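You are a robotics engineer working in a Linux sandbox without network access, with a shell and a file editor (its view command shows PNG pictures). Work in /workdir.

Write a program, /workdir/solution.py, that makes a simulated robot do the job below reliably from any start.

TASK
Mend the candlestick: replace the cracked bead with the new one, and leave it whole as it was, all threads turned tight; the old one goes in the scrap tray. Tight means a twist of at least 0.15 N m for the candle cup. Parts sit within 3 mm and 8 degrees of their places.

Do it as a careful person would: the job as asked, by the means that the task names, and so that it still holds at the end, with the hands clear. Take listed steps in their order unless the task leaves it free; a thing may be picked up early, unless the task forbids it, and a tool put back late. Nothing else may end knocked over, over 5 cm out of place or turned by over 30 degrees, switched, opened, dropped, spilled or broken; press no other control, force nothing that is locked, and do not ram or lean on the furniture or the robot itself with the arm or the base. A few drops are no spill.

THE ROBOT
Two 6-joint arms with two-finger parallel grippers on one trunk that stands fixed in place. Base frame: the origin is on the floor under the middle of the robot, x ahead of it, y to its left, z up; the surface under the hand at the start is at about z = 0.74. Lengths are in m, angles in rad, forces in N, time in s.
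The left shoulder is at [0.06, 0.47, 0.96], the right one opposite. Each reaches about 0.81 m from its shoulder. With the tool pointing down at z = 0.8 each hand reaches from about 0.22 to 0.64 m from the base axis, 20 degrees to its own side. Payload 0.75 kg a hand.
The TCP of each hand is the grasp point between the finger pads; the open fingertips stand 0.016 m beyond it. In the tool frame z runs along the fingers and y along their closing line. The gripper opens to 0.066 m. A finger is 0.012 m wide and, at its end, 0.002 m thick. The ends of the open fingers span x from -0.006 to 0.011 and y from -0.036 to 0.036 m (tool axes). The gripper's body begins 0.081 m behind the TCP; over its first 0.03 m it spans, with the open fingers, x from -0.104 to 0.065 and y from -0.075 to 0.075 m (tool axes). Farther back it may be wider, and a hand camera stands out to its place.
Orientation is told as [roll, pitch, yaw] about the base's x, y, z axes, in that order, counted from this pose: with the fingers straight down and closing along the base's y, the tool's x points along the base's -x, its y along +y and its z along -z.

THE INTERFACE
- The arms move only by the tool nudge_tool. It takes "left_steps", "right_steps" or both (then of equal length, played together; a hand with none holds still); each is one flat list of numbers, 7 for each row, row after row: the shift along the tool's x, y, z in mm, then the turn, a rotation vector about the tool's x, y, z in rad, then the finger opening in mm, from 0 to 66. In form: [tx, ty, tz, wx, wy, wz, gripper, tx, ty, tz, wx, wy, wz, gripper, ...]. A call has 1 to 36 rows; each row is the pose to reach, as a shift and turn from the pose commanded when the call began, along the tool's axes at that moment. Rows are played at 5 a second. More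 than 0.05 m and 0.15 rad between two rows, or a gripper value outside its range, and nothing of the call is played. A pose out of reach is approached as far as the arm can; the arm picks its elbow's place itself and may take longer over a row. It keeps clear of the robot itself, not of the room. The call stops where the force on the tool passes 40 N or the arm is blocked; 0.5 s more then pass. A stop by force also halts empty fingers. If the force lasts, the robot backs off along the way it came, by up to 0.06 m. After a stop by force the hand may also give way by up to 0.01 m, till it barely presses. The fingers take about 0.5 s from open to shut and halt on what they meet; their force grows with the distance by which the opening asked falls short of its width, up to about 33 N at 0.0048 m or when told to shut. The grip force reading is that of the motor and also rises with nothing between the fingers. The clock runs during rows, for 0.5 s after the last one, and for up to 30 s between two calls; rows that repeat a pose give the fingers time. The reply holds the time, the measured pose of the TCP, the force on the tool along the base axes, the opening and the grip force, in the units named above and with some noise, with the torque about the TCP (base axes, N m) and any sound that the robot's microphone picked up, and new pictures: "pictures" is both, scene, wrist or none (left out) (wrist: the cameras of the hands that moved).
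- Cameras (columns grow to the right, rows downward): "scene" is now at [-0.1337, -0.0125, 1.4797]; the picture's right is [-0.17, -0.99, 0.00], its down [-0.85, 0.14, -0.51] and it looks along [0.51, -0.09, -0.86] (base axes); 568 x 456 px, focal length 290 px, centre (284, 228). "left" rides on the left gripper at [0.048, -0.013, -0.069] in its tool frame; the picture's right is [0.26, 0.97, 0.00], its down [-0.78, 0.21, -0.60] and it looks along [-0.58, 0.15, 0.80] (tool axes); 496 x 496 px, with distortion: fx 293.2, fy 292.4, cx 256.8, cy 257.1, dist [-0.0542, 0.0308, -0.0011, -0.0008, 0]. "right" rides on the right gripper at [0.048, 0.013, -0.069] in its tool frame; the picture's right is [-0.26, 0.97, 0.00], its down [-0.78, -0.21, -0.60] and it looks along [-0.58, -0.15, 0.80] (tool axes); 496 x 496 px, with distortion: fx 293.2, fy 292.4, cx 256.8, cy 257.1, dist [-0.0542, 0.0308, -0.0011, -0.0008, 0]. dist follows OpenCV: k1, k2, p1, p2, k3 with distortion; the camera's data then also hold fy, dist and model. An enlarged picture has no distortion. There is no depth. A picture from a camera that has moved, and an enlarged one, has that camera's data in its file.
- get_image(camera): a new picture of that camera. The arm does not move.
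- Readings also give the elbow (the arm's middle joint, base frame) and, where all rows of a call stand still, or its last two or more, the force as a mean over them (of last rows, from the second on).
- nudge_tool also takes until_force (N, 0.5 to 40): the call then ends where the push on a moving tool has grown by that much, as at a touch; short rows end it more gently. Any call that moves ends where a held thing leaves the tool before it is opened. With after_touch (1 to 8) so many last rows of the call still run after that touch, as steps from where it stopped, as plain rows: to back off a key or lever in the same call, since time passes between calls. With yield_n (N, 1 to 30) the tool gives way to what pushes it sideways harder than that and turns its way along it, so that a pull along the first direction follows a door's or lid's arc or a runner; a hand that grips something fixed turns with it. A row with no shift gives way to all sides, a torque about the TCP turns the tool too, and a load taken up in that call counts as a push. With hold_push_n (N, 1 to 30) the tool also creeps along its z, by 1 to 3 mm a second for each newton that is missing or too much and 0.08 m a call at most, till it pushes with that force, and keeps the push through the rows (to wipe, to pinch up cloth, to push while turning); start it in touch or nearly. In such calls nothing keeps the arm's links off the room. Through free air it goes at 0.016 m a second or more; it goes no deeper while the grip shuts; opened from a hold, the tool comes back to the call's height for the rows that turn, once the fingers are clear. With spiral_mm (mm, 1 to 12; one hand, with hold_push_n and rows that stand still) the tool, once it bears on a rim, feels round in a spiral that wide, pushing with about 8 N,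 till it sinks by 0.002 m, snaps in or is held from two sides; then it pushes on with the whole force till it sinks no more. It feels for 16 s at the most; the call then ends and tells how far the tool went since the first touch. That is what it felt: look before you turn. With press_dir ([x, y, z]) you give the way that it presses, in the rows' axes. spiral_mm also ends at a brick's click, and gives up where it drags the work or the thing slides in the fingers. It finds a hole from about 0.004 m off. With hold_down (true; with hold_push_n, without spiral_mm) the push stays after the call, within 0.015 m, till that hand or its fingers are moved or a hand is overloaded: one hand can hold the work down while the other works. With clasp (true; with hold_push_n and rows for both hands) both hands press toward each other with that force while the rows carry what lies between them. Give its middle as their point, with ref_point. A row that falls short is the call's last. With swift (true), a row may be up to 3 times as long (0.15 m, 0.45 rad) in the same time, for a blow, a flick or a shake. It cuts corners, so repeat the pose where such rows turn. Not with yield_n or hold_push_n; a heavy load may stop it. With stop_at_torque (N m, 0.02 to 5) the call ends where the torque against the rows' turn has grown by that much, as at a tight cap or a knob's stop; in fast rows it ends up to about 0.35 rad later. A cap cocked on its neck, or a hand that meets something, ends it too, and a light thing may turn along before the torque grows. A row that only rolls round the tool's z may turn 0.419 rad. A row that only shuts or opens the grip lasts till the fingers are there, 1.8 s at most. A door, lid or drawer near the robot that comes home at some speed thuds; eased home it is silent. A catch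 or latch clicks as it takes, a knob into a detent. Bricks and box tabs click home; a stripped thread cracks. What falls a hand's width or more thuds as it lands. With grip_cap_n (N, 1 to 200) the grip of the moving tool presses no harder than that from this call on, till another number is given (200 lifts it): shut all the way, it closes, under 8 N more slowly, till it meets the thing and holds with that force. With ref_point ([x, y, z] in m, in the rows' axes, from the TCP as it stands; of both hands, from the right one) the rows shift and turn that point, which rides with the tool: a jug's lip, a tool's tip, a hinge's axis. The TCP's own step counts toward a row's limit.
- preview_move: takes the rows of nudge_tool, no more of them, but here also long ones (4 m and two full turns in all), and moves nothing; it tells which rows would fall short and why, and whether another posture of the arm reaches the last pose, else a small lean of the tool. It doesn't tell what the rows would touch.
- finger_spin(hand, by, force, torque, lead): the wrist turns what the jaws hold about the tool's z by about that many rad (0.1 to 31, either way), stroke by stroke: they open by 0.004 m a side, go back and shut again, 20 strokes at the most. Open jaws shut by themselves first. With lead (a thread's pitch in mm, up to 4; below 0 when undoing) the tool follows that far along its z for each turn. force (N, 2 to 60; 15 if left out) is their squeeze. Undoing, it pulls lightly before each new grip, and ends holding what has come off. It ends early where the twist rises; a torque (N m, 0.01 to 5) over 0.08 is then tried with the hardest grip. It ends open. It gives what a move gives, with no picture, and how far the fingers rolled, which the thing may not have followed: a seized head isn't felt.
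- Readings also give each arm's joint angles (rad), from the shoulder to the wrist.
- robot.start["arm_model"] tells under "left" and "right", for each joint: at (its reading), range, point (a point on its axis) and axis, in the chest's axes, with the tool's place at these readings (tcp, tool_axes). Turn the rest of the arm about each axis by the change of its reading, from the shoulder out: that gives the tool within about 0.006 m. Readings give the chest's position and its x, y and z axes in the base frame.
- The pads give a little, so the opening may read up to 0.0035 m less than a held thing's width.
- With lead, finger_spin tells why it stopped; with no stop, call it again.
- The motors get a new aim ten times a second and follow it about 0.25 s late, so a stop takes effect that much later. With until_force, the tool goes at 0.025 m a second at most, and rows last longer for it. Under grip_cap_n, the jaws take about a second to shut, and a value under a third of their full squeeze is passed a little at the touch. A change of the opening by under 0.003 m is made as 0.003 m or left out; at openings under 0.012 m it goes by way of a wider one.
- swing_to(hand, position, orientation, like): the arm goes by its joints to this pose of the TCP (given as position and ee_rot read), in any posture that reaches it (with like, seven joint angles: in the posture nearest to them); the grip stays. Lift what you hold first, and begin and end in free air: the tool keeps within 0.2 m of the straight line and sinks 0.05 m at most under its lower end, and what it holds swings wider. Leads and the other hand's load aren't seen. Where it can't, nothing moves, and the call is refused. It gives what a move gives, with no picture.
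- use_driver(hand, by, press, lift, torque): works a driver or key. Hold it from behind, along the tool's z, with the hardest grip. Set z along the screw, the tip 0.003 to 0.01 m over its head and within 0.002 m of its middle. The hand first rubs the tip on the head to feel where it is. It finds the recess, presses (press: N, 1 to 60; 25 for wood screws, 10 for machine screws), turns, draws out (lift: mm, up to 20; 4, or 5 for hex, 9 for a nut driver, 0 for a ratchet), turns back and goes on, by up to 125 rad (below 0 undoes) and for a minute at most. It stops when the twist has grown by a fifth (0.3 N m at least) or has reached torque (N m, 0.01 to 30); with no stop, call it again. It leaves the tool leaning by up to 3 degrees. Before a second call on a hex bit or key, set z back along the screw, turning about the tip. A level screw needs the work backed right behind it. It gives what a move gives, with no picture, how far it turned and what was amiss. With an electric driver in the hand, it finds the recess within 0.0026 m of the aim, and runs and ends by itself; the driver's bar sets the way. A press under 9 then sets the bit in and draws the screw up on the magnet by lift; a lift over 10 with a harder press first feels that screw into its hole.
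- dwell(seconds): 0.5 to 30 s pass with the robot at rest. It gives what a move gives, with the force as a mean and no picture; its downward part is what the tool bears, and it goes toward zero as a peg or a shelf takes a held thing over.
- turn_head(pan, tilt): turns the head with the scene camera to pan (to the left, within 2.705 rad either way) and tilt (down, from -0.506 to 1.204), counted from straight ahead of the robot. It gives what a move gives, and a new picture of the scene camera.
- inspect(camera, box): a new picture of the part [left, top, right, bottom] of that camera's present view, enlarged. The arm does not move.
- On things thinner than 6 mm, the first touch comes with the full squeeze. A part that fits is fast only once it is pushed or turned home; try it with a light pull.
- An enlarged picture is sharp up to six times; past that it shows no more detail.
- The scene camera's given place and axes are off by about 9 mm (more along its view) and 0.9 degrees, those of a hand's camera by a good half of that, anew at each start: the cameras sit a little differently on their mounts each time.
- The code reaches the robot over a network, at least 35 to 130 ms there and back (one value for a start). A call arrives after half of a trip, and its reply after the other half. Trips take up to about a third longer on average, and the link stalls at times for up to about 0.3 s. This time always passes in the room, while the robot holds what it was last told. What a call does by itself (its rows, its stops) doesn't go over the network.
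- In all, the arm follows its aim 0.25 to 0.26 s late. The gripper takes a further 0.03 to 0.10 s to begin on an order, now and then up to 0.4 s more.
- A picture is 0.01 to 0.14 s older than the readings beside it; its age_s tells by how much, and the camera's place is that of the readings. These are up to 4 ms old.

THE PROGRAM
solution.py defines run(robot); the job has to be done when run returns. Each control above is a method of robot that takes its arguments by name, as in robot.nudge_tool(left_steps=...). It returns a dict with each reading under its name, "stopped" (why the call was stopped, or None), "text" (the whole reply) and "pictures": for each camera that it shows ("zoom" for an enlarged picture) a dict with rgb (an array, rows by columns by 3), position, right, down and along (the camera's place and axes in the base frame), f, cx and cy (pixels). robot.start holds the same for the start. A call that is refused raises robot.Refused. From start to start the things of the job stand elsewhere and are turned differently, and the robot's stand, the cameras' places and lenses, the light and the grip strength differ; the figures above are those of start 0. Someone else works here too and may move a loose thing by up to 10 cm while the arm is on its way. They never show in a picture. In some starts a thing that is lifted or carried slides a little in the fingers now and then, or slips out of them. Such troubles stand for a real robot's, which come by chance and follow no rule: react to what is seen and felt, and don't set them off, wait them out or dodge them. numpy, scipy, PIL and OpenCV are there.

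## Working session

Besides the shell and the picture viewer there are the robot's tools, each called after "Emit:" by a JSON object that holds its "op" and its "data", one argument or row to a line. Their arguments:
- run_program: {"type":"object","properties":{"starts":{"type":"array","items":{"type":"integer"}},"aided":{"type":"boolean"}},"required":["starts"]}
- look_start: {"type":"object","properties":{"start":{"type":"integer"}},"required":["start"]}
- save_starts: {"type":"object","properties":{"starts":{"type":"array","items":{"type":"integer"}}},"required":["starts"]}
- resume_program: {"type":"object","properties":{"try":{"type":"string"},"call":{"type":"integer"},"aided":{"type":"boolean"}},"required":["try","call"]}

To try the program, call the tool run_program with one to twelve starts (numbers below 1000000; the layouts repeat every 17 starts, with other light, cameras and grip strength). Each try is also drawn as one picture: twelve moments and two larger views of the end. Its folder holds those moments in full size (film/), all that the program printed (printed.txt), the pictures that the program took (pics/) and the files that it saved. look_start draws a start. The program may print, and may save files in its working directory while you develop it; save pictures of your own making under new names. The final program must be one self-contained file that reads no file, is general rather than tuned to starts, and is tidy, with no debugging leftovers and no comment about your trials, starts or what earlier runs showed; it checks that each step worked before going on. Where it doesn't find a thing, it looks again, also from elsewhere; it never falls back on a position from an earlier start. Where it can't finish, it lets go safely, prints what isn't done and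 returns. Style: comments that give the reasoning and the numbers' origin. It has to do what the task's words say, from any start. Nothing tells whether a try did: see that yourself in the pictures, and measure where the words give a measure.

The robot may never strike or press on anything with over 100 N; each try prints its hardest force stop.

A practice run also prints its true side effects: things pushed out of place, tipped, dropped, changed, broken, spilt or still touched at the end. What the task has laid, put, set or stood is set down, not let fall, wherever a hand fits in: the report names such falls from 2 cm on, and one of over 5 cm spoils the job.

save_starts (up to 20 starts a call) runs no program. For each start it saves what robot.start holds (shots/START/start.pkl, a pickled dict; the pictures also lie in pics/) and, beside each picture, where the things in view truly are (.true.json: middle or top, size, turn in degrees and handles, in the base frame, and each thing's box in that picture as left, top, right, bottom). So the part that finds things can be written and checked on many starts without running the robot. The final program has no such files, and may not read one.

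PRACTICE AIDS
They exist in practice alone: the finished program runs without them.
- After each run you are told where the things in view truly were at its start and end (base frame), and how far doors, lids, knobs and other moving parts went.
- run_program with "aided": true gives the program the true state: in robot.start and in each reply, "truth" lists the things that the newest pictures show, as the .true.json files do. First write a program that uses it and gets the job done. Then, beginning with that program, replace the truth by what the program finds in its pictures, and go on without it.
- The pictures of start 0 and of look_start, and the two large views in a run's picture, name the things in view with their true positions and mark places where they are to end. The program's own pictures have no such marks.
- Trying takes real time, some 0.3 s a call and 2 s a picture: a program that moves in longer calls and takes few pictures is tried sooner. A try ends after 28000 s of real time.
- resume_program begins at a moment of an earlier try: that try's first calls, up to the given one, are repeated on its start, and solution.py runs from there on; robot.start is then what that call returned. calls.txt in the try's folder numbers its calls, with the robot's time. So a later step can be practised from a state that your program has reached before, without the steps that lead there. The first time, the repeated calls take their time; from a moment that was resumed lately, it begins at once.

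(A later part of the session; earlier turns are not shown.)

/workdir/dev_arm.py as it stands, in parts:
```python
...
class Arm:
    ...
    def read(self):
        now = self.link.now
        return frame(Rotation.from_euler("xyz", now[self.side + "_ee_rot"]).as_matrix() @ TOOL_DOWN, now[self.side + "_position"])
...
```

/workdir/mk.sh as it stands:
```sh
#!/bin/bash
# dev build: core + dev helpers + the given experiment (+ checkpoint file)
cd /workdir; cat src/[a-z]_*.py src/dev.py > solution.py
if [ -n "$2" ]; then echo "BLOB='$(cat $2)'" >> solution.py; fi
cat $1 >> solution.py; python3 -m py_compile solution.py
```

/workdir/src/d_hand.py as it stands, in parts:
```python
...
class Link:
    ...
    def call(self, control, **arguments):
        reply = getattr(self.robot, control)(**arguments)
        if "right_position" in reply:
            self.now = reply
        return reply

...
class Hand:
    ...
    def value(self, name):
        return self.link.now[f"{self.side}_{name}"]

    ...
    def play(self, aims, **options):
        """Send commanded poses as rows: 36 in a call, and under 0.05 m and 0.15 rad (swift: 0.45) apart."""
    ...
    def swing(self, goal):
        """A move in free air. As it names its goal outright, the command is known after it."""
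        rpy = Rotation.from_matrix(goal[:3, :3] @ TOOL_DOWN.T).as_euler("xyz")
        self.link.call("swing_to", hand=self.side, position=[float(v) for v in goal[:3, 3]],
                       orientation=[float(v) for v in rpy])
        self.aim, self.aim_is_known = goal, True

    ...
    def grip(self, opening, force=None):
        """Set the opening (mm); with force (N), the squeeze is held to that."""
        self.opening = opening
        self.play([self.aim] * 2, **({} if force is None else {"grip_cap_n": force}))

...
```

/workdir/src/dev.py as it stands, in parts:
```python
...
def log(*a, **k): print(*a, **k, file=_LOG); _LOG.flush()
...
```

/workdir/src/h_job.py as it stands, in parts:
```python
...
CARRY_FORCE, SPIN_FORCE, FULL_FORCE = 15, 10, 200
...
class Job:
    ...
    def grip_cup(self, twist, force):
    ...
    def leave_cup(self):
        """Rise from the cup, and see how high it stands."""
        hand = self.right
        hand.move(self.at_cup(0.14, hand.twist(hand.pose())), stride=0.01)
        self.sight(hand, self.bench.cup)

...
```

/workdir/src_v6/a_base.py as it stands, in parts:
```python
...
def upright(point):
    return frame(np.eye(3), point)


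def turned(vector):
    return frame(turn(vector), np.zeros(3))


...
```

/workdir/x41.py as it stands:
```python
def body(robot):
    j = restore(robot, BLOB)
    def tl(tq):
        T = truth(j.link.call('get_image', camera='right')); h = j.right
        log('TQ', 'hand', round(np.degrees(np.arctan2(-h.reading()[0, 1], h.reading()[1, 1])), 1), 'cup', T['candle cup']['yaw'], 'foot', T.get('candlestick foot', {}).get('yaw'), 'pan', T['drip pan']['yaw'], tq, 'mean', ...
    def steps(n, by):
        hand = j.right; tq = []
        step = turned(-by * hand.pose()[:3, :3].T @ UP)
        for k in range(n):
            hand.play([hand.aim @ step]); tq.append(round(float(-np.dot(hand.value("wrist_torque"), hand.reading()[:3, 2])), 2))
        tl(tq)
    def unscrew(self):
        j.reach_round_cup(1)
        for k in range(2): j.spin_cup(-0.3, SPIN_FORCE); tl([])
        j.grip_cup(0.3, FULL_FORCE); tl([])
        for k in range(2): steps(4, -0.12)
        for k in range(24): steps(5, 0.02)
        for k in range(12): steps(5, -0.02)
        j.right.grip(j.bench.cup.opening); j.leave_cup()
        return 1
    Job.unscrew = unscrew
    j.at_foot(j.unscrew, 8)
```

View /workdir/m.png

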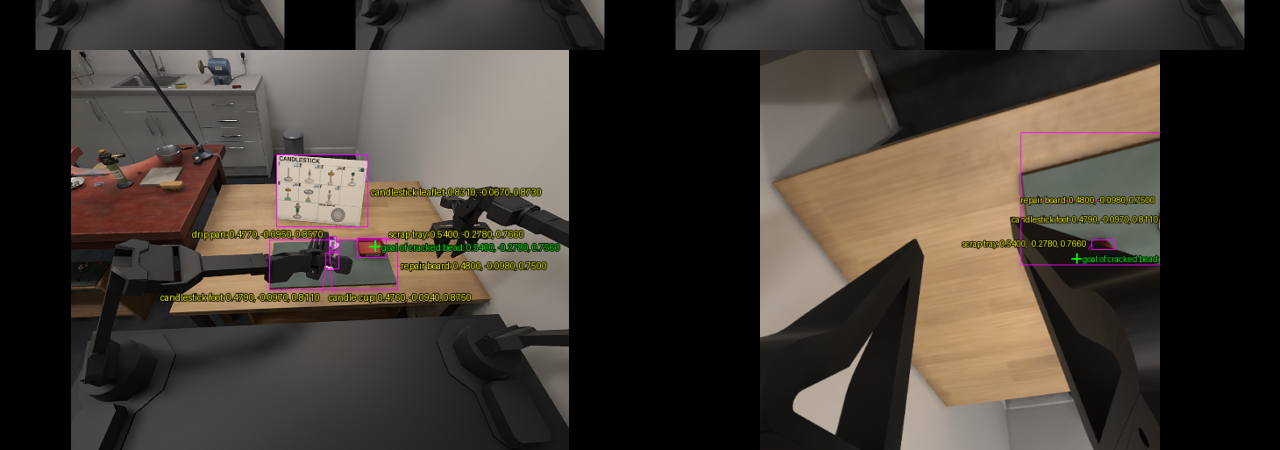

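```bash
cd /workdir; for d in runs/03[01]_* runs/029_* runs/025_*; do echo -n "$(basename $d): "; awk '/> at_foot \(tighten/,/END/' $d/log.txt | grep "< move r.*gap 0.02.*tq" | tail -4 | sed 's/.*miss //; s/ 0\.[0-9]* F.*gap 0.0/ g/; s/ gf [0-9.]* tq/ q/' | tr '\n' '|'; awk '/> release_foot/{f=1} f&&/< move l/{print $0; f=0}' $d/log.txt | sed 's/.*miss //; s/ F.*//' | tr '\n' ';'; echo; done
```

```text
030_start18: 1.9 -0.4 0.004;
030_start22: 0.7 -1.5 0.005;
030_start24: 0.8 -1.1 g268 q 0.07|0.7 -1.7 g268 q 0.03|0.6 -1.6 g268 q 0.02|0.6 -0.9 g268 q 0.10|1.8 1.4 0.006;1.5 0.7 0.004;
030_start38: 0.7 -1.3 g267 q -0.03|0.6 0.4 g267 q 0.03|1.8 0.7 g27 q 0.02|2.0 -0.2 g27 q 0.13|0.8 0.3 0.002;0.6 -0.1 0.006;
031_start20: 1.2 -1.3 g269 q 0.07|0.3 0.7 g27 q 0.03|1.4 -1.0 g271 q 0.04|2.1 -2.7 g271 q 0.06|1.1 0.4 0.004;0.5 -0.4 0.007;
031_start23: 0.6 2.1 g267 q 0.00|0.2 1.0 g267 q -0.02|0.3 1.6 g267 q 0.03|0.6 -0.5 g267 q 0.04|0.4 -3.2 0.005;1.0 -1.6 0.004;
031_start25: 1.0 -0.6 g269 q 0.02|1.8 0.9 g269 q 0.02|0.4 3.0 g269 q 0.03|1.4 2.0 g269 q 0.04|1.8 0.5 0.004;1.2 -3.7 0.008;
031_start28: 0.7 0.3 g269 q 0.04|0.4 0.5 g269 q 0.05|0.3 -0.5 g27 q -0.01|1.2 -0.2 g269 q 0.09|0.5 -0.3 0.005;1.7 -1.9 0.003;
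031_start30: 2.1 0.8 g268 q 0.02|1.5 2.1 g268 q -0.01|1.1 0.9 g268 q 0.06|2.7 0.7 g265 q 0.09|0.4 -1.6 0.003;0.6 -0.3 0.003;
031_start32: 3.5 -0.4 g268 q 0.06|3.6 0.5 g268 q -0.05|3.7 -0.6 g272 q 0.02|3.4 0.6 g268 q 0.08|1.7 -6.2 0.008;1.1 -1.5 0.004;
031_start43: 0.2 -0.5 g268 q 0.03|0.2 0.1 g272 q 0.02|0.1 0.5 g268 q 0.03|0.5 0.6 g268 q 0.06|1.5 0.5 0.005;2.4 -0.0 0.005;
031_start50: 1.0 0.6 g269 q -0.00|0.8 0.8 g269 q 0.02|1.4 1.1 g269 q -0.01|1.0 -2.2 g272 q 0.07|2.5 -3.2 0.005;0.5 -3.2 0.005;
029_start35: 0.2 -1.0 g267 q 0.03|0.3 0.2 g27 q 0.03|0.3 -1.0 g267 q 0.03|4.9 -0.0 g26 q 0.12|2.5 -1.3 0.003;1.7 0.2 0.005;
029_start37: 2.6 2.4 0.010;
029_start41: 0.2 -2.3 0.005;
029_start44: 1.4 -2.9 0.003;
025_start17: 1.8 0.5 0.008;
025_start26: 1.6 0.5 0.008;1.1 -0.7 0.004;
025_start27: 2.1 0.6 0.008;1.0 -0.4 0.005;
025_start33: 1.1 -2.7 0.003;
```

```bash
cd /workdir; for s in 031_start20 031_start25 031_start30 031_start43 031_start23 031_start28; do echo == $s; grep -n "!! call.*stopped\|< travel l\|< move l" runs/$s/log.txt | sed 's/  */ /g; s/ F \[.*//; s/nudge_tool stopped in row.*(\(.*\) hand).*/STOP \1/; s/ to \[[^]]*\]//; s/< //' | awk -F: '{printf "%s |", $2} END{print ""}' | cut -c1-900; done
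```

```text
== 031_start20
 travel l #17 miss 0.8 6.8 0.015 | travel l #19 miss 1.5 -1.9 0.003 | travel l #21 miss 3.6 -1.0 0.008 | travel l #23 miss 1.6 -1.6 0.006 | travel l #25 miss 1.8 2.8 0.007 | travel l #29 miss 2.7 -1.6 0.006 | move l #30 miss 1.0 -0.2 0.004 | move l #32 miss 0.1 0.6 0.001 | move l #34 miss 0.7 3.2 0.004 | move l #129 miss 1.1 0.4 0.004 | travel l #130 miss 2.0 2.0 0.010 | travel l #211 miss 1.2 -3.1 0.012 | move l #213 miss 1.4 -0.8 0.005 | move l #214 miss 1.7 0.3 0.004 | move l #215 miss 0.5 1.4 0.006 | move l #216 miss 0.7 1.3 0.003 | move l #219 miss 1.5 -1.4 0.004 | !! call 221 STOP left | travel l #224 miss 0.9 0.4 0.011 | travel l #226 miss 0.6 1.0 0.007 | travel l #229 miss 0.7 -3.3 0.008 | travel l #233 miss 2.0 -1.7 0.011 | move l #235 miss 2.6 3.1 0.010 | move l #236 miss 0.8 0.8 0.004 | move l #237 miss 0.9 1.6 0.006 | move l #238 miss 1.7 -0.9 0.008 | move l #239 miss 1.0 -0.
== 031_start25
 travel l #17 miss 2.0 4.7 0.010 | travel l #19 miss 1.0 -0.6 0.004 | travel l #21 miss 4.4 2.3 0.010 | travel l #23 miss 2.9 1.9 0.007 | travel l #25 miss 2.9 -0.3 0.011 | travel l #29 miss 1.5 -2.4 0.006 | move l #30 miss 0.6 3.4 0.002 | move l #32 miss 0.5 1.0 0.003 | move l #34 miss 2.1 4.5 0.010 | move l #73 miss 1.8 0.5 0.004 | travel l #74 miss 0.4 1.7 0.018 | !! call 101 STOP right | !! call 198 STOP right | !! call 242 STOP right | travel l #316 miss 1.0 -5.1 0.009 | move l #317 miss 1.9 0.0 0.005 | move l #319 miss 0.7 1.6 0.003 | move l #321 miss 0.7 3.4 0.007 | move l #403 miss 1.2 -3.7 0.008 | travel l #404 miss 2.5 1.0 0.012 |
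== 031_start30
 travel l #17 miss 2.5 7.9 0.015 | travel l #19 miss 1.2 -2.6 0.007 | travel l #21 miss 3.9 -7.6 0.011 | travel l #23 miss 0.1 -1.1 0.002 | travel l #25 miss 1.5 1.6 0.005 | travel l #29 miss 1.8 -0.7 0.007 | move l #30 miss 0.7 0.1 0.002 | move l #32 miss 1.3 1.7 0.007 | move l #33 miss 0.8 -1.3 0.005 | move l #35 miss 1.9 5.4 0.015 | move l #74 miss 0.4 -1.6 0.003 | travel l #75 miss 1.5 1.6 0.008 | !! call 104 STOP right | !! call 122 STOP right | travel l #128 miss 2.2 -2.3 0.010 | travel l #132 miss 0.4 1.5 0.011 | travel l #156 miss 1.2 -2.0 0.003 | move l #158 miss 1.7 -0.2 0.005 | move l #159 miss 1.3 -0.7 0.004 | move l #160 miss 1.1 -0.8 0.007 | move l #161 miss 0.8 -0.1 0.005 | move l #164 miss 0.8 -2.7 0.003 | travel l #166 miss 1.4 1.0 0.003 | move l #168 miss 0.7 0.1 0.002 | move l #169 miss 0.5 1.2 0.004 | move l #170 miss 0.4 0.9 0.004 | move l #172 miss 1.1 1.5 0.003 | m
== 031_start43
 travel l #17 miss 1.0 3.2 0.010 | travel l #19 miss 2.9 1.3 0.001 | travel l #21 miss 3.0 0.5 0.007 | travel l #23 miss 2.2 0.9 0.003 | travel l #25 miss 0.2 1.6 0.006 | travel l #29 miss 1.9 -2.5 0.007 | move l #30 miss 1.2 1.8 0.002 | move l #32 miss 1.4 1.1 0.005 | move l #33 miss 0.1 -0.9 0.005 | move l #35 miss 1.2 4.5 0.007 | move l #72 miss 1.5 0.5 0.005 | travel l #73 miss 0.9 1.9 0.010 | !! call 153 STOP right | travel l #160 miss 2.4 -2.0 0.002 | travel l #164 miss 1.1 0.4 0.007 | travel l #178 miss 3.4 -2.8 0.013 | move l #180 miss 0.5 0.3 0.004 | move l #182 miss 1.2 1.9 0.007 | move l #183 miss 0.6 -2.5 0.004 | move l #184 miss 0.3 -0.3 0.001 | move l #186 miss 0.5 -1.9 0.004 | move l #187 miss 1.1 1.0 0.006 | move l #189 miss 0.8 0.1 0.004 | travel l #195 miss 3.1 4.5 0.012 | move l #197 miss 5.4 -4.3 0.017 | move l #198 miss 1.5 -0.6 0.004 |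 move l #200 miss 1.0 1.6 0.002
== 031_start23
 travel l #17 miss 2.1 7.1 0.012 | travel l #19 miss 1.1 -0.3 0.003 | travel l #21 miss 2.5 3.4 0.005 | travel l #23 miss 0.5 -1.8 0.002 | travel l #25 miss 2.6 2.4 0.008 | travel l #29 miss 3.9 -9.0 0.019 | move l #30 miss 1.4 4.3 0.006 | move l #32 miss 1.0 3.3 0.006 | move l #33 miss 2.2 3.7 0.006 | move l #34 miss 0.3 0.1 0.002 | move l #36 miss 0.9 2.8 0.004 | move l #73 miss 0.4 -3.2 0.005 | travel l #74 miss 1.8 0.7 0.003 | travel l #232 miss 3.1 -3.1 0.008 | move l #233 miss 0.3 0.4 0.002 | move l #235 miss 1.1 1.1 0.006 | move l #236 miss 1.2 1.4 0.004 | move l #237 miss 1.1 1.0 0.005 | move l #239 miss 0.7 2.8 0.004 | move l #311 miss 1.0 -1.6 0.004 | travel l #312 miss 2.2 0.5 0.009 |
== 031_start28
 travel l #17 miss 2.0 8.5 0.012 | travel l #19 miss 1.6 -5.5 0.005 | travel l #21 miss 2.2 -1.2 0.007 | travel l #23 miss 1.6 -1.1 0.004 | travel l #25 miss 1.7 1.6 0.006 | travel l #28 miss 1.9 -0.1 0.006 | travel l #32 miss 1.7 -1.0 0.005 | move l #33 miss 2.3 -1.0 0.010 | move l #35 miss 1.3 1.0 0.006 | move l #36 miss 0.5 0.5 0.004 | move l #38 miss 1.4 3.4 0.006 | move l #82 miss 0.5 -0.3 0.005 | travel l #83 miss 1.2 2.1 0.010 | travel l #165 miss 2.4 -0.6 0.007 | move l #168 miss 0.5 -6.5 0.007 | travel l #169 miss 0.3 -4.9 0.005 | move l #172 miss 1.1 -1.9 0.009 | travel l #173 miss 1.2 1.0 0.002 | move l #175 miss 1.1 1.2 0.004 | move l #176 miss 0.9 0.2 0.008 | move l #177 miss 0.7 -0.1 0.003 | move l #180 miss 0.5 -2.4 0.004 | travel l #182 miss 0.8 -2.4 0.008 | move l #184 miss 1.2 3.8 0.004 | move l #185 miss 1.5 -1.0 0.004 | move l #186 miss 0.6 -1.1 0.001 | move l #187 mi
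```

```bash
cd /workdir; grep -h "< move l" runs/033_start25/log.txt runs/034_start25/log.txt | sed 's/  */ /g' | cut -c1-90 | tail -7; python3 - <<'E'
s=open('x41.py').read()
a=s.index("        for k in range(2): j.spin_cup"); b=s.index("        return 1")
s=s[:a]+'''        j.grip_cup(2.3, FULL_FORCE); tl([])
        for k in range(2): steps(4, 0.36)
        for k in range(20): steps(5, 0.02)
        for k in range(12): steps(5, -0.02)
        j.right.grip(j.bench.cup.opening); j.leave_cup()
        L = lambda tag: log('TQ left', tag, j.left.value('contact_force'), j.left.value('position'))
        j.link.call('dwell', seconds=1); L('before')
        j.right.swing(j.right.aim); j.link.call('dwell', seconds=1); L('after swing')
        try: j.right.play([j.right.aim @ turned([0, 0, 0.4]), j.right.aim @ upright([0, 0, .004])], until_force=0.5)
        except Setback as e: log('TQ', e)
        j.link.call('dwell', seconds=1); L('after stop')
        j.right.swing(j.right.aim)
'''+s[b:]
open('x41.py','w').write(s)
E
./mk.sh x41.py runs/031_start25/ck_28_at_foot_unscrew.txt
```

```text
 < move l #468 to [-93.9 39.9 130.6] miss 0.6 -1.8 0.005 F [2.0, -6.0, -0.9] gap 0.0 gf 22
 < move l #30 to [-66.9 26.9 70.6] miss 0.6 3.3 0.004 F [-1.2, 1.0, 0.1] gap 0.0 gf 21.5
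 < move l #32 to [-43.2 16.2 30.6] miss 0.1 2.2 0.004 F [-2.2, 5.0, 1.2] gap 0.0 gf 21.9
 < move l #33 to [-43.2 16.2 30.6] miss 1.4 1.4 0.007 F [1.1, -2.6, -0.4] gap 0.0 gf 21.9
 < move l #34 to [-43.2 16.2 30.6] miss 0.5 -0.3 0.004 F [-0.9, 0.6, -0.7] gap 0.0 gf 21.5
 < move l #36 to [-43.2 16.2 19.6] miss 0.6 3.6 0.007 F [-3.1, 5.1, 2.7] gap 0.0 gf 21.7
 < move l #217 to [-94.2 39.3 130.6] miss 1.0 0.1 0.004 F [0.7, 0.7, -2.7] gap 0.0 gf 22.0
```

Emit:
{"op": "resume_program", "data": {
  "try": "031_start25",
  "call": 28,
  "aided": true
}}

```text
start 25: the program ran to its end; ended at 200 s after 143 calls; force stops 0; side effects: none; picture: runs/036_start25/film.png
truly, at the start (base frame, m): silver stem middle [0.48, -0.098, 0.791], turned -90.0 degrees; gilt collar middle [0.48, -0.098, 0.81], turned -90.0 degrees; new bead middle [0.442, 0.056, 0.765], turned 45.0 degrees; drip pan middle [0.48, -0.098, 0.855], turned -90.0 degrees; candle cup middle [0.48, -0.098, 0.873], turned -90.0 degrees; cracked bead middle [0.48, -0.098, 0.828], turned -90.0 degrees; candle scrap top [0.54, -0.278, 0.756], turned -90.0 degrees; candlestick foot middle [0.48, -0.098, 0.808], turned -90.0 degrees; repair board middle [0.48, -0.098, 0.75], turned -90.0 degrees; scrap tray middle [0.54, -0.278, 0.766], turned -90.0 degrees
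truly, at the end (base frame, m): silver stem middle [0.48, -0.099, 0.791], turned -94.0 degrees; gilt collar middle [0.48, -0.099, 0.81], turned -94.0 degrees; new bead middle [0.442, 0.056, 0.765], turned 45.0 degrees; gilt collar middle [0.48, -0.099, 0.845], turned -94.0 degrees; drip pan middle [0.48, -0.099, 0.855], turned -94.0 degrees; candle cup middle [0.48, -0.099, 0.873], turned 76.0 degrees; cracked bead middle [0.48, -0.099, 0.828], turned -94.0 degrees; candle scrap top [0.54, -0.278, 0.756], turned -90.0 degrees; candlestick foot middle [0.48, -0.099, 0.808], turned -94.0 degrees; repair board middle [0.48, -0.098, 0.75], turned -90.0 degrees; scrap tray middle [0.54, -0.278, 0.766], turned -90.0 degrees; candlestick leaflet middle [0.831, -0.067, 0.873], turned -100.0 degrees
```

```bash
cd /workdir; grep TQ runs/036_start25/log.txt | cut -c4-140 | sed 's/pan [-0-9.]* //'; grep "< move l" runs/036_start25/log.txt | tail -1
```

```text
hand 174.8 cup -89.0 foot -90.0 [] mean 0.0 F [0.0, 0.0, 2.7] gap 0.0265
hand 92.5 cup -171.0 foot -90.0 [0.02, 0.03, 0.0, 0.01] mean 0.015 F [-4.9, -6.0, 0.1] gap 0.0265
hand 10.2 cup 106.0 foot -90.0 [0.05, 0.06, 0.02, 0.03] mean 0.04 F [1.4, 0.8, 2.6] gap 0.0265
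hand 4.8 cup 101.0 foot -90.0 [0.06, 0.03, 0.02, 0.07, 0.08] mean 0.052 F [0.0, 0.4, 0.5] gap 0.0265
hand -1.6 cup 95.0 foot -90.0 [-0.0, 0.05, 0.04, 0.03, 0.03] mean 0.03 F [6.5, 5.3, 5.9] gap 0.0265
hand -7.0 cup 90.0 foot -90.0 [0.02, -0.01, 0.03, 0.02, 0.01] mean 0.014 F [-7.5, -6.3, 0.0] gap 0.0265
hand -12.8 cup 84.0 foot -90.0 [0.03, 0.06, 0.04, 0.05, 0.05] mean 0.046 F [-6.5, -6.5, -0.2] gap 0.0265
hand -18.2 cup 78.0 foot -90.0 [0.03, 0.04, 0.02, 0.06, 0.08] mean 0.046 F [2.3, 1.7, -0.6] gap 0.0265
hand -24.1 cup 72.0 foot -90.0 [0.02, 0.02, 0.02, 0.0, 0.03] mean 0.018 F [-6.1, -6.6, -0.3] gap 0.0265
hand -29.9 cup 67.0 foot -90.0 [0.02, 0.07, 0.03, 0.05, 0.02] mean 0.038 F [2.2, 3.7, 4.4] gap 0.0265
hand -34.0 cup 64.0 foot -90.0 [0.02, 0.0, 0.1, 0.28, 0.27] mean 0.134 F [-4.2, -4.4, 0.6] gap 0.0265
hand -39.8 cup 63.0 foot -90.0 [0.29, 0.33, 0.3, 0.3, 0.28] mean 0.3 F [-0.8, -0.5, 1.2] gap 0.0265
hand -46.1 cup 63.0 foot -91.0 [0.27, 0.22, 0.06, 0.17, 0.15] mean 0.174 F [-6.5, -5.2, -0.7] gap 0.0262
hand -51.2 cup 62.0 foot -91.0 [0.11, 0.2, 0.2, 0.24, 0.24] mean 0.198 F [-2.3, -0.8, -0.6] gap 0.0262
hand -57.9 cup 62.0 foot -92.0 [0.2, -0.01, 0.07, 0.07, 0.05] mean 0.076 F [-4.1, -2.0, 1.2] gap 0.0255
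hand -64.2 cup 62.0 foot -92.0 [0.14, 0.11, 0.18, 0.15, -0.0] mean 0.116 F [-2.6, -0.6, 0.6] gap 0.0248
hand -69.1 cup 61.0 foot -93.0 [0.08, 0.1, 0.13, 0.06, 0.15] mean 0.104 F [6.6, 7.4, 0.7] gap 0.0244
hand -74.8 cup 61.0 foot -93.0 [0.15, 0.2, 0.01, 0.09, 0.14] mean 0.118 F [2.0, 3.1, -0.4] gap 0.0237
hand -80.2 cup 61.0 foot -93.0 [0.2, 0.07, 0.07, 0.1, 0.14] mean 0.116 F [3.4, 6.9, 0.6] gap 0.0228
hand -86.0 cup 61.0 foot -93.0 [0.03, 0.07, 0.15, 0.13, 0.15] mean 0.106 F [7.6, 11.2, 1.1] gap 0.0216
hand -91.9 cup 61.0 foot -93.0 [0.14, 0.02, 0.07, 0.12, 0.13] mean 0.096 F [-0.6, 2.2, 0.6] gap 0.0205
       < move l #171 to [-94.2  39.3 130.6] miss 5.8 35.5 0.066 F [0.8, -1.1, -1.0] gap 0.0 gf 22.2
```

```bash
cd /workdir; for d in runs/023_* runs/025_* runs/029_* runs/03[01]_*; do s=$(awk '/> wind_up/,/< wind_up/' $d/log.txt | grep "< play" | awk '{printf "%d ", $4*100; g=$8} END{if (NR) print "gap", g}'); [ -n "$s" ] && echo "$(basename $d) $s" | cut -c1-190; done; grep "< look" runs/036_start25/log.txt | tail -1 | sed 's/.*| foot/foot/'; grep -n "!!" runs/036_start25/log.txt | cut -c1-120; grep -l "wind_up\|tight" notes* *.md 2>/dev/null
```

```text
025_start26 12 18 19 16 13 14 10 14 12 17 17 22 29 28 gap 0.0263
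025_start27 16 21 21 17 15 13 17 12 14 10 21 19 23 22 21 29 25 gap 0.0263
029_start35 23 27 24 27 27 gap 0.0264
030_start24 10 19 17 20 20 27 25 30 gap 0.0262
030_start38 12 20 17 23 23 21 21 22 19 19 20 22 20 14 16 18 24 19 15 22 20 15 21 32 21 27 14 18 28 31 gap 0.0264
031_start20 4 4 2 4 4 1 4 5 5 8 6 15 20 13 19 12 18 14 15 6 10 12 22 19 19 17 17 20 23 22 28 26 gap 0.0264
031_start23 10 19 20 17 22 16 21 16 21 22 9 7 13 10 12 16 23 23 23 20 20 9 13 16 26 26 30 gap 0.0264
031_start25 14 7 13 19 14 11 16 13 11 15 13 17 10 17 14 11 14 11 18 15 16 21 23 18 10 14 14 20 21 19 15 11 20 19 12 gap 0.0265
031_start28 13 22 25 25 24 23 29 24 29 23 28 23 22 19 20 19 13 22 21 21 24 28 26 gap 0.0264
031_start30 16 27 20 23 28 31 gap 0.0265
031_start32 10 -2 10 -1 10 7 7 11 14 17 19 18 18 18 -2 15 14 14 13 9 14 19 19 19 31 19 26 27 gap 0.0264
031_start43 13 11 17 13 15 12 17 13 16 16 17 16 18 15 19 19 20 22 22 22 25 20 22 22 22 24 26 19 19 17 16 21 22 20 23 gap 0.0268
031_start50 20 26 22 18 21 19 25 27 25 28 gap 0.0262
foot [ 0.  0. 56.] y-90.0 t0 | cup [  0.   0. 120.] y-90.0 t0 | pan [  0.   0. 102.] y-90.0 t0 | collar [ 0.  0. 92.] y-90.0 t0 | cracked [ 0.  0. 75.] y-90.0 t0 | new [-38. 154.  13.] y45.0 t0
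50:       !! call 166 nudge_tool stopped in row 1 (right hand): the held thing left the tool; the commanded pose is now 
```

```bash
cd /workdir; ls; wc -l src/*.py; cat mk.sh; cat ed.py
```

```text
__pycache__
an1.py
an10.py
an11.py
an12.py
an13.py
an14.py
an15.py
an16.py
an17.py
an18.py
an19.py
an2.py
an20.py
an21.py
an22.py
an23.py
an24.py
an25.py
an26.py
an27.py
an28.py
an29.py
an3.py
an30.py
an4.py
an5.py
an6.py
an7.py
an8.py
an9.py
d1.txt
d2.txt
dev_arm.py
dry.py
ed.py
ev.sh
kin.py
lib0.py
m.png
m1.png
mk.sh
mont.py
none.py
off.py
pics
plot.py
reg.pkl
rep.sh
runs
sh.py
shots
solution.py
src
src_v4
src_v5
src_v6
start0
t.py
t2.py
vis0.py
x1.py
x2.py
x3.py
x4.py
x40.py
x41.py
x5.py
x6.py
x7.py
x8.py
x9.py
xa.py
xb.py
xc.py
xs.py
   132 src/a_base.py
   195 src/b_view.py
    91 src/c_calib.py
   257 src/d_hand.py
   151 src/dev.py
   210 src/e_parts.py
    61 src/f_scene.py
   354 src/g_bench.py
   633 src/h_job.py
    10 src/i_run.py
  2094 total
#!/bin/bash
# dev build: core + dev helpers + the given experiment (+ checkpoint file)
cd /workdir; cat src/[a-z]_*.py src/dev.py > solution.py
if [ -n "$2" ]; then echo "BLOB='$(cat $2)'" >> solution.py; fi
cat $1 >> solution.py; python3 -m py_compile solution.py
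def sub(path, old, new, cnt=1):
    path='/workdir/src/'+path; s=open(path).read(); assert old in s, (path, old); open(path,'w').write(s.replace(old,new,cnt) if cnt else s.replace(old,new))
def between(path, a, b, new):
    path='/workdir/src/'+path; s=open(path).read(); i=s.index(a); k=s.index(b,i) if b else len(s); open(path,'w').write(s[:i]+new+s[k:])
A,B,C,D,E,F,G,H,I,DEV='a_base.py b_view.py c_calib.py d_hand.py e_parts.py f_scene.py g_bench.py h_job.py i_run.py dev.py'.split()
```

```bash
cd /workdir; cat src/a_base.py src/d_hand.py
```

```text
import contextlib
import functools
import itertools

import cv2
import numpy as np
from scipy.linalg import block_diag
from scipy.spatial.transform import Rotation

UP = np.array([0.0, 0.0, 1.0])
TOOL_DOWN = np.diag([-1.0, 1.0, -1.0])      # tool axes at roll = pitch = yaw = 0


def unit(v):
    return np.asarray(v, float) / np.linalg.norm(v)


def turn(vector):
    """Rotation matrix of a rotation vector."""
    return cv2.Rodrigues(np.asarray(vector, float))[0]


def turn_of(matrix):
    """Rotation vector of a rotation matrix."""
    return Rotation.from_matrix(matrix).as_rotvec()


def frame(R, p):
    T = np.eye(4)
    T[:3, :3], T[:3, 3] = R, p
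    return T


def upright(point):
    return frame(np.eye(3), point)


def turned(vector):
    return frame(turn(vector), np.zeros(3))


def tilt(T):
    """The angle between a pose's z axis and the vertical."""
    return np.arccos(np.clip(T[2, 2], -1, 1))


def inverse(T):
    return frame(T[:3, :3].T, -T[:3, :3].T @ T[:3, 3])


def apply(T, points):
    return np.asarray(points, float) @ T[:3, :3].T + T[:3, 3]


def shifted(T, by):
    return frame(T[:3, :3], T[:3, 3] + by)


def wrapped(angle):
    return (angle + np.pi) % (2 * np.pi) - np.pi


def between(A, B, share, spin):
    """The pose this share of the way from A to B, on a way that turns by spin about the vertical."""
    rest = turn_of(turn(-spin * UP) @ B[:3, :3] @ A[:3, :3].T)
    return frame(turn(share * spin * UP) @ turn(share * rest) @ A[:3, :3], A[:3, 3] + share * (B[:3, 3] - A[:3, 3]))


def apart(A, B):
    """Distance and angle between two poses."""
    return np.linalg.norm(A[:3, 3] - B[:3, 3]), np.linalg.norm(turn_of(A[:3, :3] @ B[:3, :3].T))


def tool_pose(p, yaw, lean=0.0):
    """Fingers down, leaning forward (away from the hand camera) by lean, the whole turned by yaw."""
    return frame(turn(UP * yaw) @ turn([0.0, -lean, 0.0]) @ TOOL_DOWN, p)


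class Chain:
    """Forward and inverse kinematics from robot.start["arm_model"]."""

    def __init__(self, start, side):
        model = start["arm_model"][side]
        chest = frame(np.array(start["chest axes"], float).T, start["chest position"])
        self.used = [i for i, axis in enumerate(model["axis"]) if np.linalg.norm(axis) > 0.5]
        self.at = np.array(model["at"])[self.used]
        self.range = np.array(model["range"])[self.used]
        self.axes = np.array([unit(model["axis"][i]) for i in self.used]) @ chest[:3, :3].T
        self.points = apply(chest, np.array(model["point"])[self.used])
        u, _, v = np.linalg.svd(np.array(model["tool_axes"]).T)
        self.tool = chest @ frame(u @ v, model["tcp"])
        self.shoulder = self.points[1]

    def links(self, q):
        """The tool's pose, and each joint's axis and a point on it."""
        T, axes, points = np.eye(4), [], []
        for axis, point, angle in zip(self.axes, self.points, q - self.at):
            axes.append(T[:3, :3] @ axis)
            points.append(T[:3, :3] @ point + T[:3, 3])
            R = turn(axis * angle)
            T = T @ frame(R, point - R @ point)
        return T @ self.tool, np.array(axes), np.array(points)

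    def pose(self, q):
        return self.links(q)[0]

    def jacobian(self, q):
        T, axes, points = self.links(q)
        return T, np.vstack([np.cross(axes, T[:3, 3] - points).T, axes.T])

    def weight(self, q):
        """Rough torque of gravity on each joint (N m), from masses at elbow, wrist and hand."""
        T, axes, points = self.links(q)
        masses = ((2, 5.0, points[2]), (3, 6.0, points[4]), (5, 8.0, (points[4] + T[:3, 3]) / 2))
        torque = np.zeros(6)
        for joints, newtons, place in masses:
            lever = place - points[:joints]
            torque[:joints] += newtons * (axes[:joints, 1] * lever[:, 0] - axes[:joints, 0] * lever[:, 1])
        return torque

    def joints(self, T, near):
        """Joint angles for the pose T in the posture of near, or None if it is out of reach."""
        q = np.array(near, float)
        for _ in range(40):
            now, J = self.jacobian(q)
            miss = np.r_[T[:3, 3] - now[:3, 3], turn_of(T[:3, :3] @ now[:3, :3].T)]
            if np.abs(miss).max() < 1e-6:
                return q
            step = np.linalg.solve(J.T @ J + 1e-7 * np.eye(6), J.T @ miss)
            q += step * min(1.0, 0.3 / np.abs(step).max())
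            q[2] = max(q[2], 0.02)
        return None


class Trouble(Exception):
    """The job can't go on."""


class Setback(Exception):
    """A step went wrong, and may be tried anew."""


class Link:
    """The robot, with its newest readings."""

    def __init__(self, robot):
        self.robot, self.now = robot, robot.start
        self.gains = {}     # for each camera, the factors on red, green and blue that undo its colour cast

    def call(self, control, **arguments):
        reply = getattr(self.robot, control)(**arguments)
        if "right_position" in reply:
            self.now = reply
        return reply

    def picture(self, camera, box=None):
        if box is None:
            view = View(self.call("get_image", camera=camera)["pictures"][camera])
        else:
            view = View(self.call("inspect", camera=camera, box=[int(b) for b in box])["pictures"]["zoom"])
        view.tint(self.gains.get(camera, np.ones(3)))
        return view

    def balance(self, camera, view, board):
        """Learn a camera's colour cast from the first picture of the board, whose hue is known."""
        if camera not in self.gains:
            grid = np.stack(np.meshgrid(*[np.linspace(-half, half, 30) for half in BOARD_HALF], [0.0]), -1)
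            colours = view.colours(view.project(apply(board, grid[:, :, 0]))).reshape(-1, 3)
            colours = colours[colours.mean(1) > 45]     # neither outside the picture nor on the black fingers
            if len(colours) > 150:
                self.gains[camera] = BOARD_HUE / np.median(colours / colours.mean(1)[:, None], 0)
                view.tint(self.gains[camera])


class Hand:
    """Moves one hand to true poses, in spite of its soft and sticking joints.

    A joint rests anywhere within a band around its sagged command: it moves only once the command
    leads by the band's half width. So each row is worked out in joint space, with that lead added
    in the direction each joint has to go. Middle and width of each band are learnt on the way.
    """
    SAG = np.array([0, 0.003, 0.003, 0, 0, 0])                          # rad per N m of weight
    HALF_BAND = np.array([0.003, 0.014, 0.006, 0.002, 0.002, 0.002])    # rad, measured in slow sweeps
    SCATTER = np.array([0.0015, 0.003, 0.004, 0.002, 0.003, 0.002])     # rad, where a joint comes to rest
    STIFFNESS = np.array([43, 265, 227, 10.4, 37, 8])                   # N m per rad, from lag against torque

    def __init__(self, link, side):
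        self.link, self.side = link, side
        self.chain = Chain(link.robot.start, side)
        self.calibration = Calibration(self.chain)
        self.aim = self.reading()       # the pose last commanded, in the robot's own terms
        self.aim_is_known = False       # not at the start, nor after a stop
        self.opening = min(66.0, 1000 * self.gap())
        self.band = np.c_[np.zeros(6), self.HALF_BAND]
        self.band_cov = np.array([np.diag([(1.5 * s) ** 2, (0.25 * h) ** 2])
                                  for s, h in zip(self.SCATTER, self.HALF_BAND)])
        self.fingers_seen = 0
        self.part = self.held = None    # what it holds, and that part's pose in tool axes
        self.aside = tool_pose([0.30, 0.40 if side == "left" else -0.40, 1.0], 0.0)

    def value(self, name):
        return self.link.now[f"{self.side}_{name}"]

    def gap(self):
        return self.value("finger_gap")

    def reading(self):
        return frame(Rotation.from_euler("xyz", self.value("ee_rot")).as_matrix() @ TOOL_DOWN, self.value("position"))

    def joints(self):
        """Joint angles; worked back from the pose, which is read more finely than they are."""
        coarse = np.array(self.value("joint angles"))[self.chain.used]
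        fine = self.chain.joints(self.reading(), coarse)
        return coarse if fine is None else fine

    def pose(self):
        return self.calibration.tool(self.joints())

    def heading(self, point):
        """The direction from the shoulder to this point: at that yaw the wrist's roll is in its middle."""
        return np.arctan2(*(point - self.chain.shoulder)[1::-1])

    def twist(self, T):
        """How far a pose is turned about the vertical from its heading."""
        return wrapped(np.arctan2(-T[0, 1], T[1, 1]) - self.heading(T[:3, 3]))

    def room(self, q):
        """Radians to spare before a joint's stop, a stretched elbow or a straight wrist, where the arm fails."""
        return min(q[2] - 0.25, q[4] - 0.15, (q - self.chain.range[:, 0]).min(), (self.chain.range[:, 1] - q).min())

    def posture(self, T):
        """The joint readings for this true pose with the wrist bent its usual way, or None."""
        chain, q = self.chain, self.chain.at.copy()
        q[0] += chain.axes[0, 2] * (self.heading(T[:3, 3]) - self.heading(chain.tool[:3, 3]))
        q[5] += chain.axes[5, 2] * (self.twist(T) - self.twist(chain.tool))
        q = self.calibration.joints(T, q)
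        if q is not None and q[4] < 0:
            q = self.calibration.joints(T, q * [1, 1, 1, 1, -1, 1] + [0, 0, 0, np.pi, 0, np.pi])
        return None if q is None or self.room(wrapped(q)) < 0.1 else wrapped(q)

    def strain(self, T):
        """0 for a pose that the arm takes with ease, up to 1 at its limits, and infinite beyond."""
        q = self.posture(T)
        # with the elbow bent by under 0.8 rad, the hand comes to rest up to 10 mm off
        return np.inf if q is None else max(0.0, (0.5 - self.room(q)) / 0.4, (1.0 - q[2]) / 0.65) ** 2

    def command_for(self, q, lead):
        """The pose to command so that the joints rest at q; lead runs from -1 to 1 across each band."""
        return self.chain.pose(q - self.SAG * self.chain.weight(q) - self.band[:, 0] + lead * self.band[:, 1])

    def play(self, aims, **options):
        """Send commanded poses as rows: 36 in a call, and under 0.05 m and 0.15 rad (swift: 0.45) apart."""
        poses = [self.aim]
        for aim in aims:
            last = poses[-1]
            distance, angle = apart(last, aim)
            count = int(max(distance / 0.045, angle / (0.42 if options.get("swift") else 0.14))) + 1
            poses += [between(last, aim, (k + 1) / count, 0.0) for k in range(count)]
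        for first in range(1, len(poses), 36):
            batch, rows = poses[first:first + 36], []
            for aim in batch:
                step = inverse(self.aim) @ aim
                rows += [*(1000 * step[:3, 3]), *turn_of(step[:3, :3]), self.opening]
            reply = self.link.call("nudge_tool", **{f"{self.side}_steps": [float(v) for v in rows]}, **options)
            self.aim = batch[-1]
            distance, angle = apart(self.aim, self.reading())
            if reply["stopped"] or distance > 0.05 or angle > 0.2:
                self.aim, self.aim_is_known = self.command_for(self.joints(), 0), False
                raise Setback(f"the {self.side} arm stopped short ({reply['stopped']})")

    def swing(self, goal):
        """A move in free air. As it names its goal outright, the command is known after it."""
        rpy = Rotation.from_matrix(goal[:3, :3] @ TOOL_DOWN.T).as_euler("xyz")
        self.link.call("swing_to", hand=self.side, position=[float(v) for v in goal[:3, 3]],
                       orientation=[float(v) for v in rpy])
        self.aim, self.aim_is_known = goal, True

    def line(self, goals, stride, pace=0.12):
        """Poses, row by row, on straight lines through these goals. The wrist rolls through its middle."""
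        poses = [self.pose()]
        for goal in goals:
            start = poses[-1]
            spin = self.twist(goal) - self.twist(start) + self.heading(goal[:3, 3]) - self.heading(start[:3, 3])
            spin *= goal[2, 2] < -0.8
            distance, angle = apart(start, between(start, goal, 0.1, spin))
            rows = int(np.ceil(10 * max(distance / stride, angle / pace, 0.001)))
            poses += [between(start, goal, (row + 1) / rows, spin) for row in range(rows)]
        return poses[1:]

    def route(self, poses):
        """Joint readings from here along these poses, or None if the arm can't follow them."""
        route = [self.joints()]
        least = min(0.0, self.room(route[0]) - 0.05)
        for pose in poses:
            q = self.calibration.joints(pose, route[-1])
            if q is None or self.room(q) < least or np.abs(q - route[-1]).max() > 0.4:
                return None
            route.append(q)
        return np.array(route)

    def arcs(self, goals):
        """Joint readings, row by row, that go evenly from goal to goal; None if one is out of reach.

        Between two good postures, this way comes near no stop and no straight wrist.
        """
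        route = [self.joints()]
        for goal in goals:
            q = self.posture(goal)
            if q is None:
                return None
            distance, angle = apart(self.chain.pose(route[-1]), self.chain.pose(q))
            rows = int(np.ceil(max(distance / 0.022, angle / 0.12, np.abs(q - route[-1]).max() / 0.12)))
            route += list(np.linspace(route[-1], q, rows + 1)[1:])
        return np.array(route + route[-1:])

    def move(self, *goals, stride=0.02, pace=0.12, free=True):
        """Go in straight lines through these true poses, by stride (m) and pace (rad) a row."""
        route = self.route(self.line(goals, stride, pace))
        if route is None:
            raise Setback(f"the {self.side} arm can't reach its goal")
        self.follow(route, swift=pace > 0.14, free=free)

    def follow(self, route, swift=False, free=True):
        """Go along these joint readings. With free, nothing is touched, so the miss teaches the bands."""
        ways, way, mark = [], np.zeros(6), route[0]
        for q in route[1:]:
            moves = np.abs(q - mark) > 0.0006       # a joint with less to go is left where it sticks
            way, mark = np.where(moves, np.sign(q - mark), way), np.where(moves, q, mark)
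            ways.append(way)
        # first take up the bands, and at the end go back toward their middles, where the arm stays put
        aims = [self.command_for(route[0], 0.7 * ways[0])]
        aims += [self.command_for(q, way) for q, way in zip(route[1:], ways)]
        self.play(aims + [aims[-1], self.command_for(route[-1], 0.3 * way)], swift=swift)
        if free:
            self.learn_bands(self.joints() - route[-1], way, np.abs(route[-1] - route[0])[:5].max())

    def learn_bands(self, miss, way, travel):
        for j in range(6):
            cov = self.band_cov[j] + np.diag([0.03 + 2 * travel ** 2, 0.002]) * self.SCATTER[j] ** 2
            if way[j]:
                seen = np.array([1.0, -way[j]])
                gain = cov @ seen / (seen @ cov @ seen + self.SCATTER[j] ** 2)
                self.band[j] += gain * np.clip(miss[j], -4 * self.SCATTER[j], 4 * self.SCATTER[j])
                cov = cov - np.outer(gain, seen @ cov)
            self.band_cov[j] = cov

    def miss(self, goal):
        """Sideways and upward distance (m) and angle (rad) from the goal."""
        now = self.pose()
        off = now[:3, 3] - goal[:3, 3]
        return np.hypot(off[0], off[1]), off[2], apart(now, goal)[1]

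    def settle(self, goal, sideways, upright, stride=0.01, pace=0.12):
        """Move and correct until the hand rests about this near the goal; the demand eases as tries go by."""
        for tries in range(8):
            self.move(goal, stride=stride, pace=pace)
            across, up, angle = self.miss(goal)
            if max(across / sideways, abs(up) / upright, angle / 0.01) < 1 + 0.15 * tries:
                return

    def press(self, goal, newtons):
        """Bear down with about this force on something that keeps the hand just short of the goal."""
        q = self.calibration.joints(goal, self.joints())
        give = self.chain.jacobian(q)[1].T @ np.r_[-newtons * UP, np.zeros(3)] / self.STIFFNESS
        aim = self.command_for(q + give, np.sign(give) * [0, 1, 1, 0, 1, 0])
        self.play([between(self.aim, aim, share, 0.0) for share in (0.25, 0.5, 0.75, 1, 1)])

    def grip(self, opening, force=None):
        """Set the opening (mm); with force (N), the squeeze is held to that."""
        self.opening = opening
        self.play([self.aim] * 2, **({} if force is None else {"grip_cap_n": force}))

    def look(self, board):
        """A picture from this hand's camera, with its true pose and its true seat on the hand."""
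        view = self.link.picture(self.side)
        self.link.balance(self.side, view, board)
        nominal = inverse(self.reading()) @ view.given
        if self.fingers_seen < 2 and self.part is None and self.gap() > 0.03:
            self.fingers_seen += self.calibration.see_fingers(view, nominal, self.gap())
        view.sees_board = self.calibration.see_board(view, nominal, self.joints(), board)
        view.mount = self.calibration.mount(nominal)
        return view

    def enlarge(self, view, point, half):
        """A new picture of what lies within half of this point, from where the hand took that view."""
        middle, pixels = view.project(point), half * view.focal[0] / np.linalg.norm(point - view.pose[:3, 3])
        close = self.link.picture(self.side, np.clip([middle - pixels, middle + pixels], 0, len(view.rgb)).ravel())
        close.pose = view.pose @ inverse(view.given) @ close.given
        return close
```

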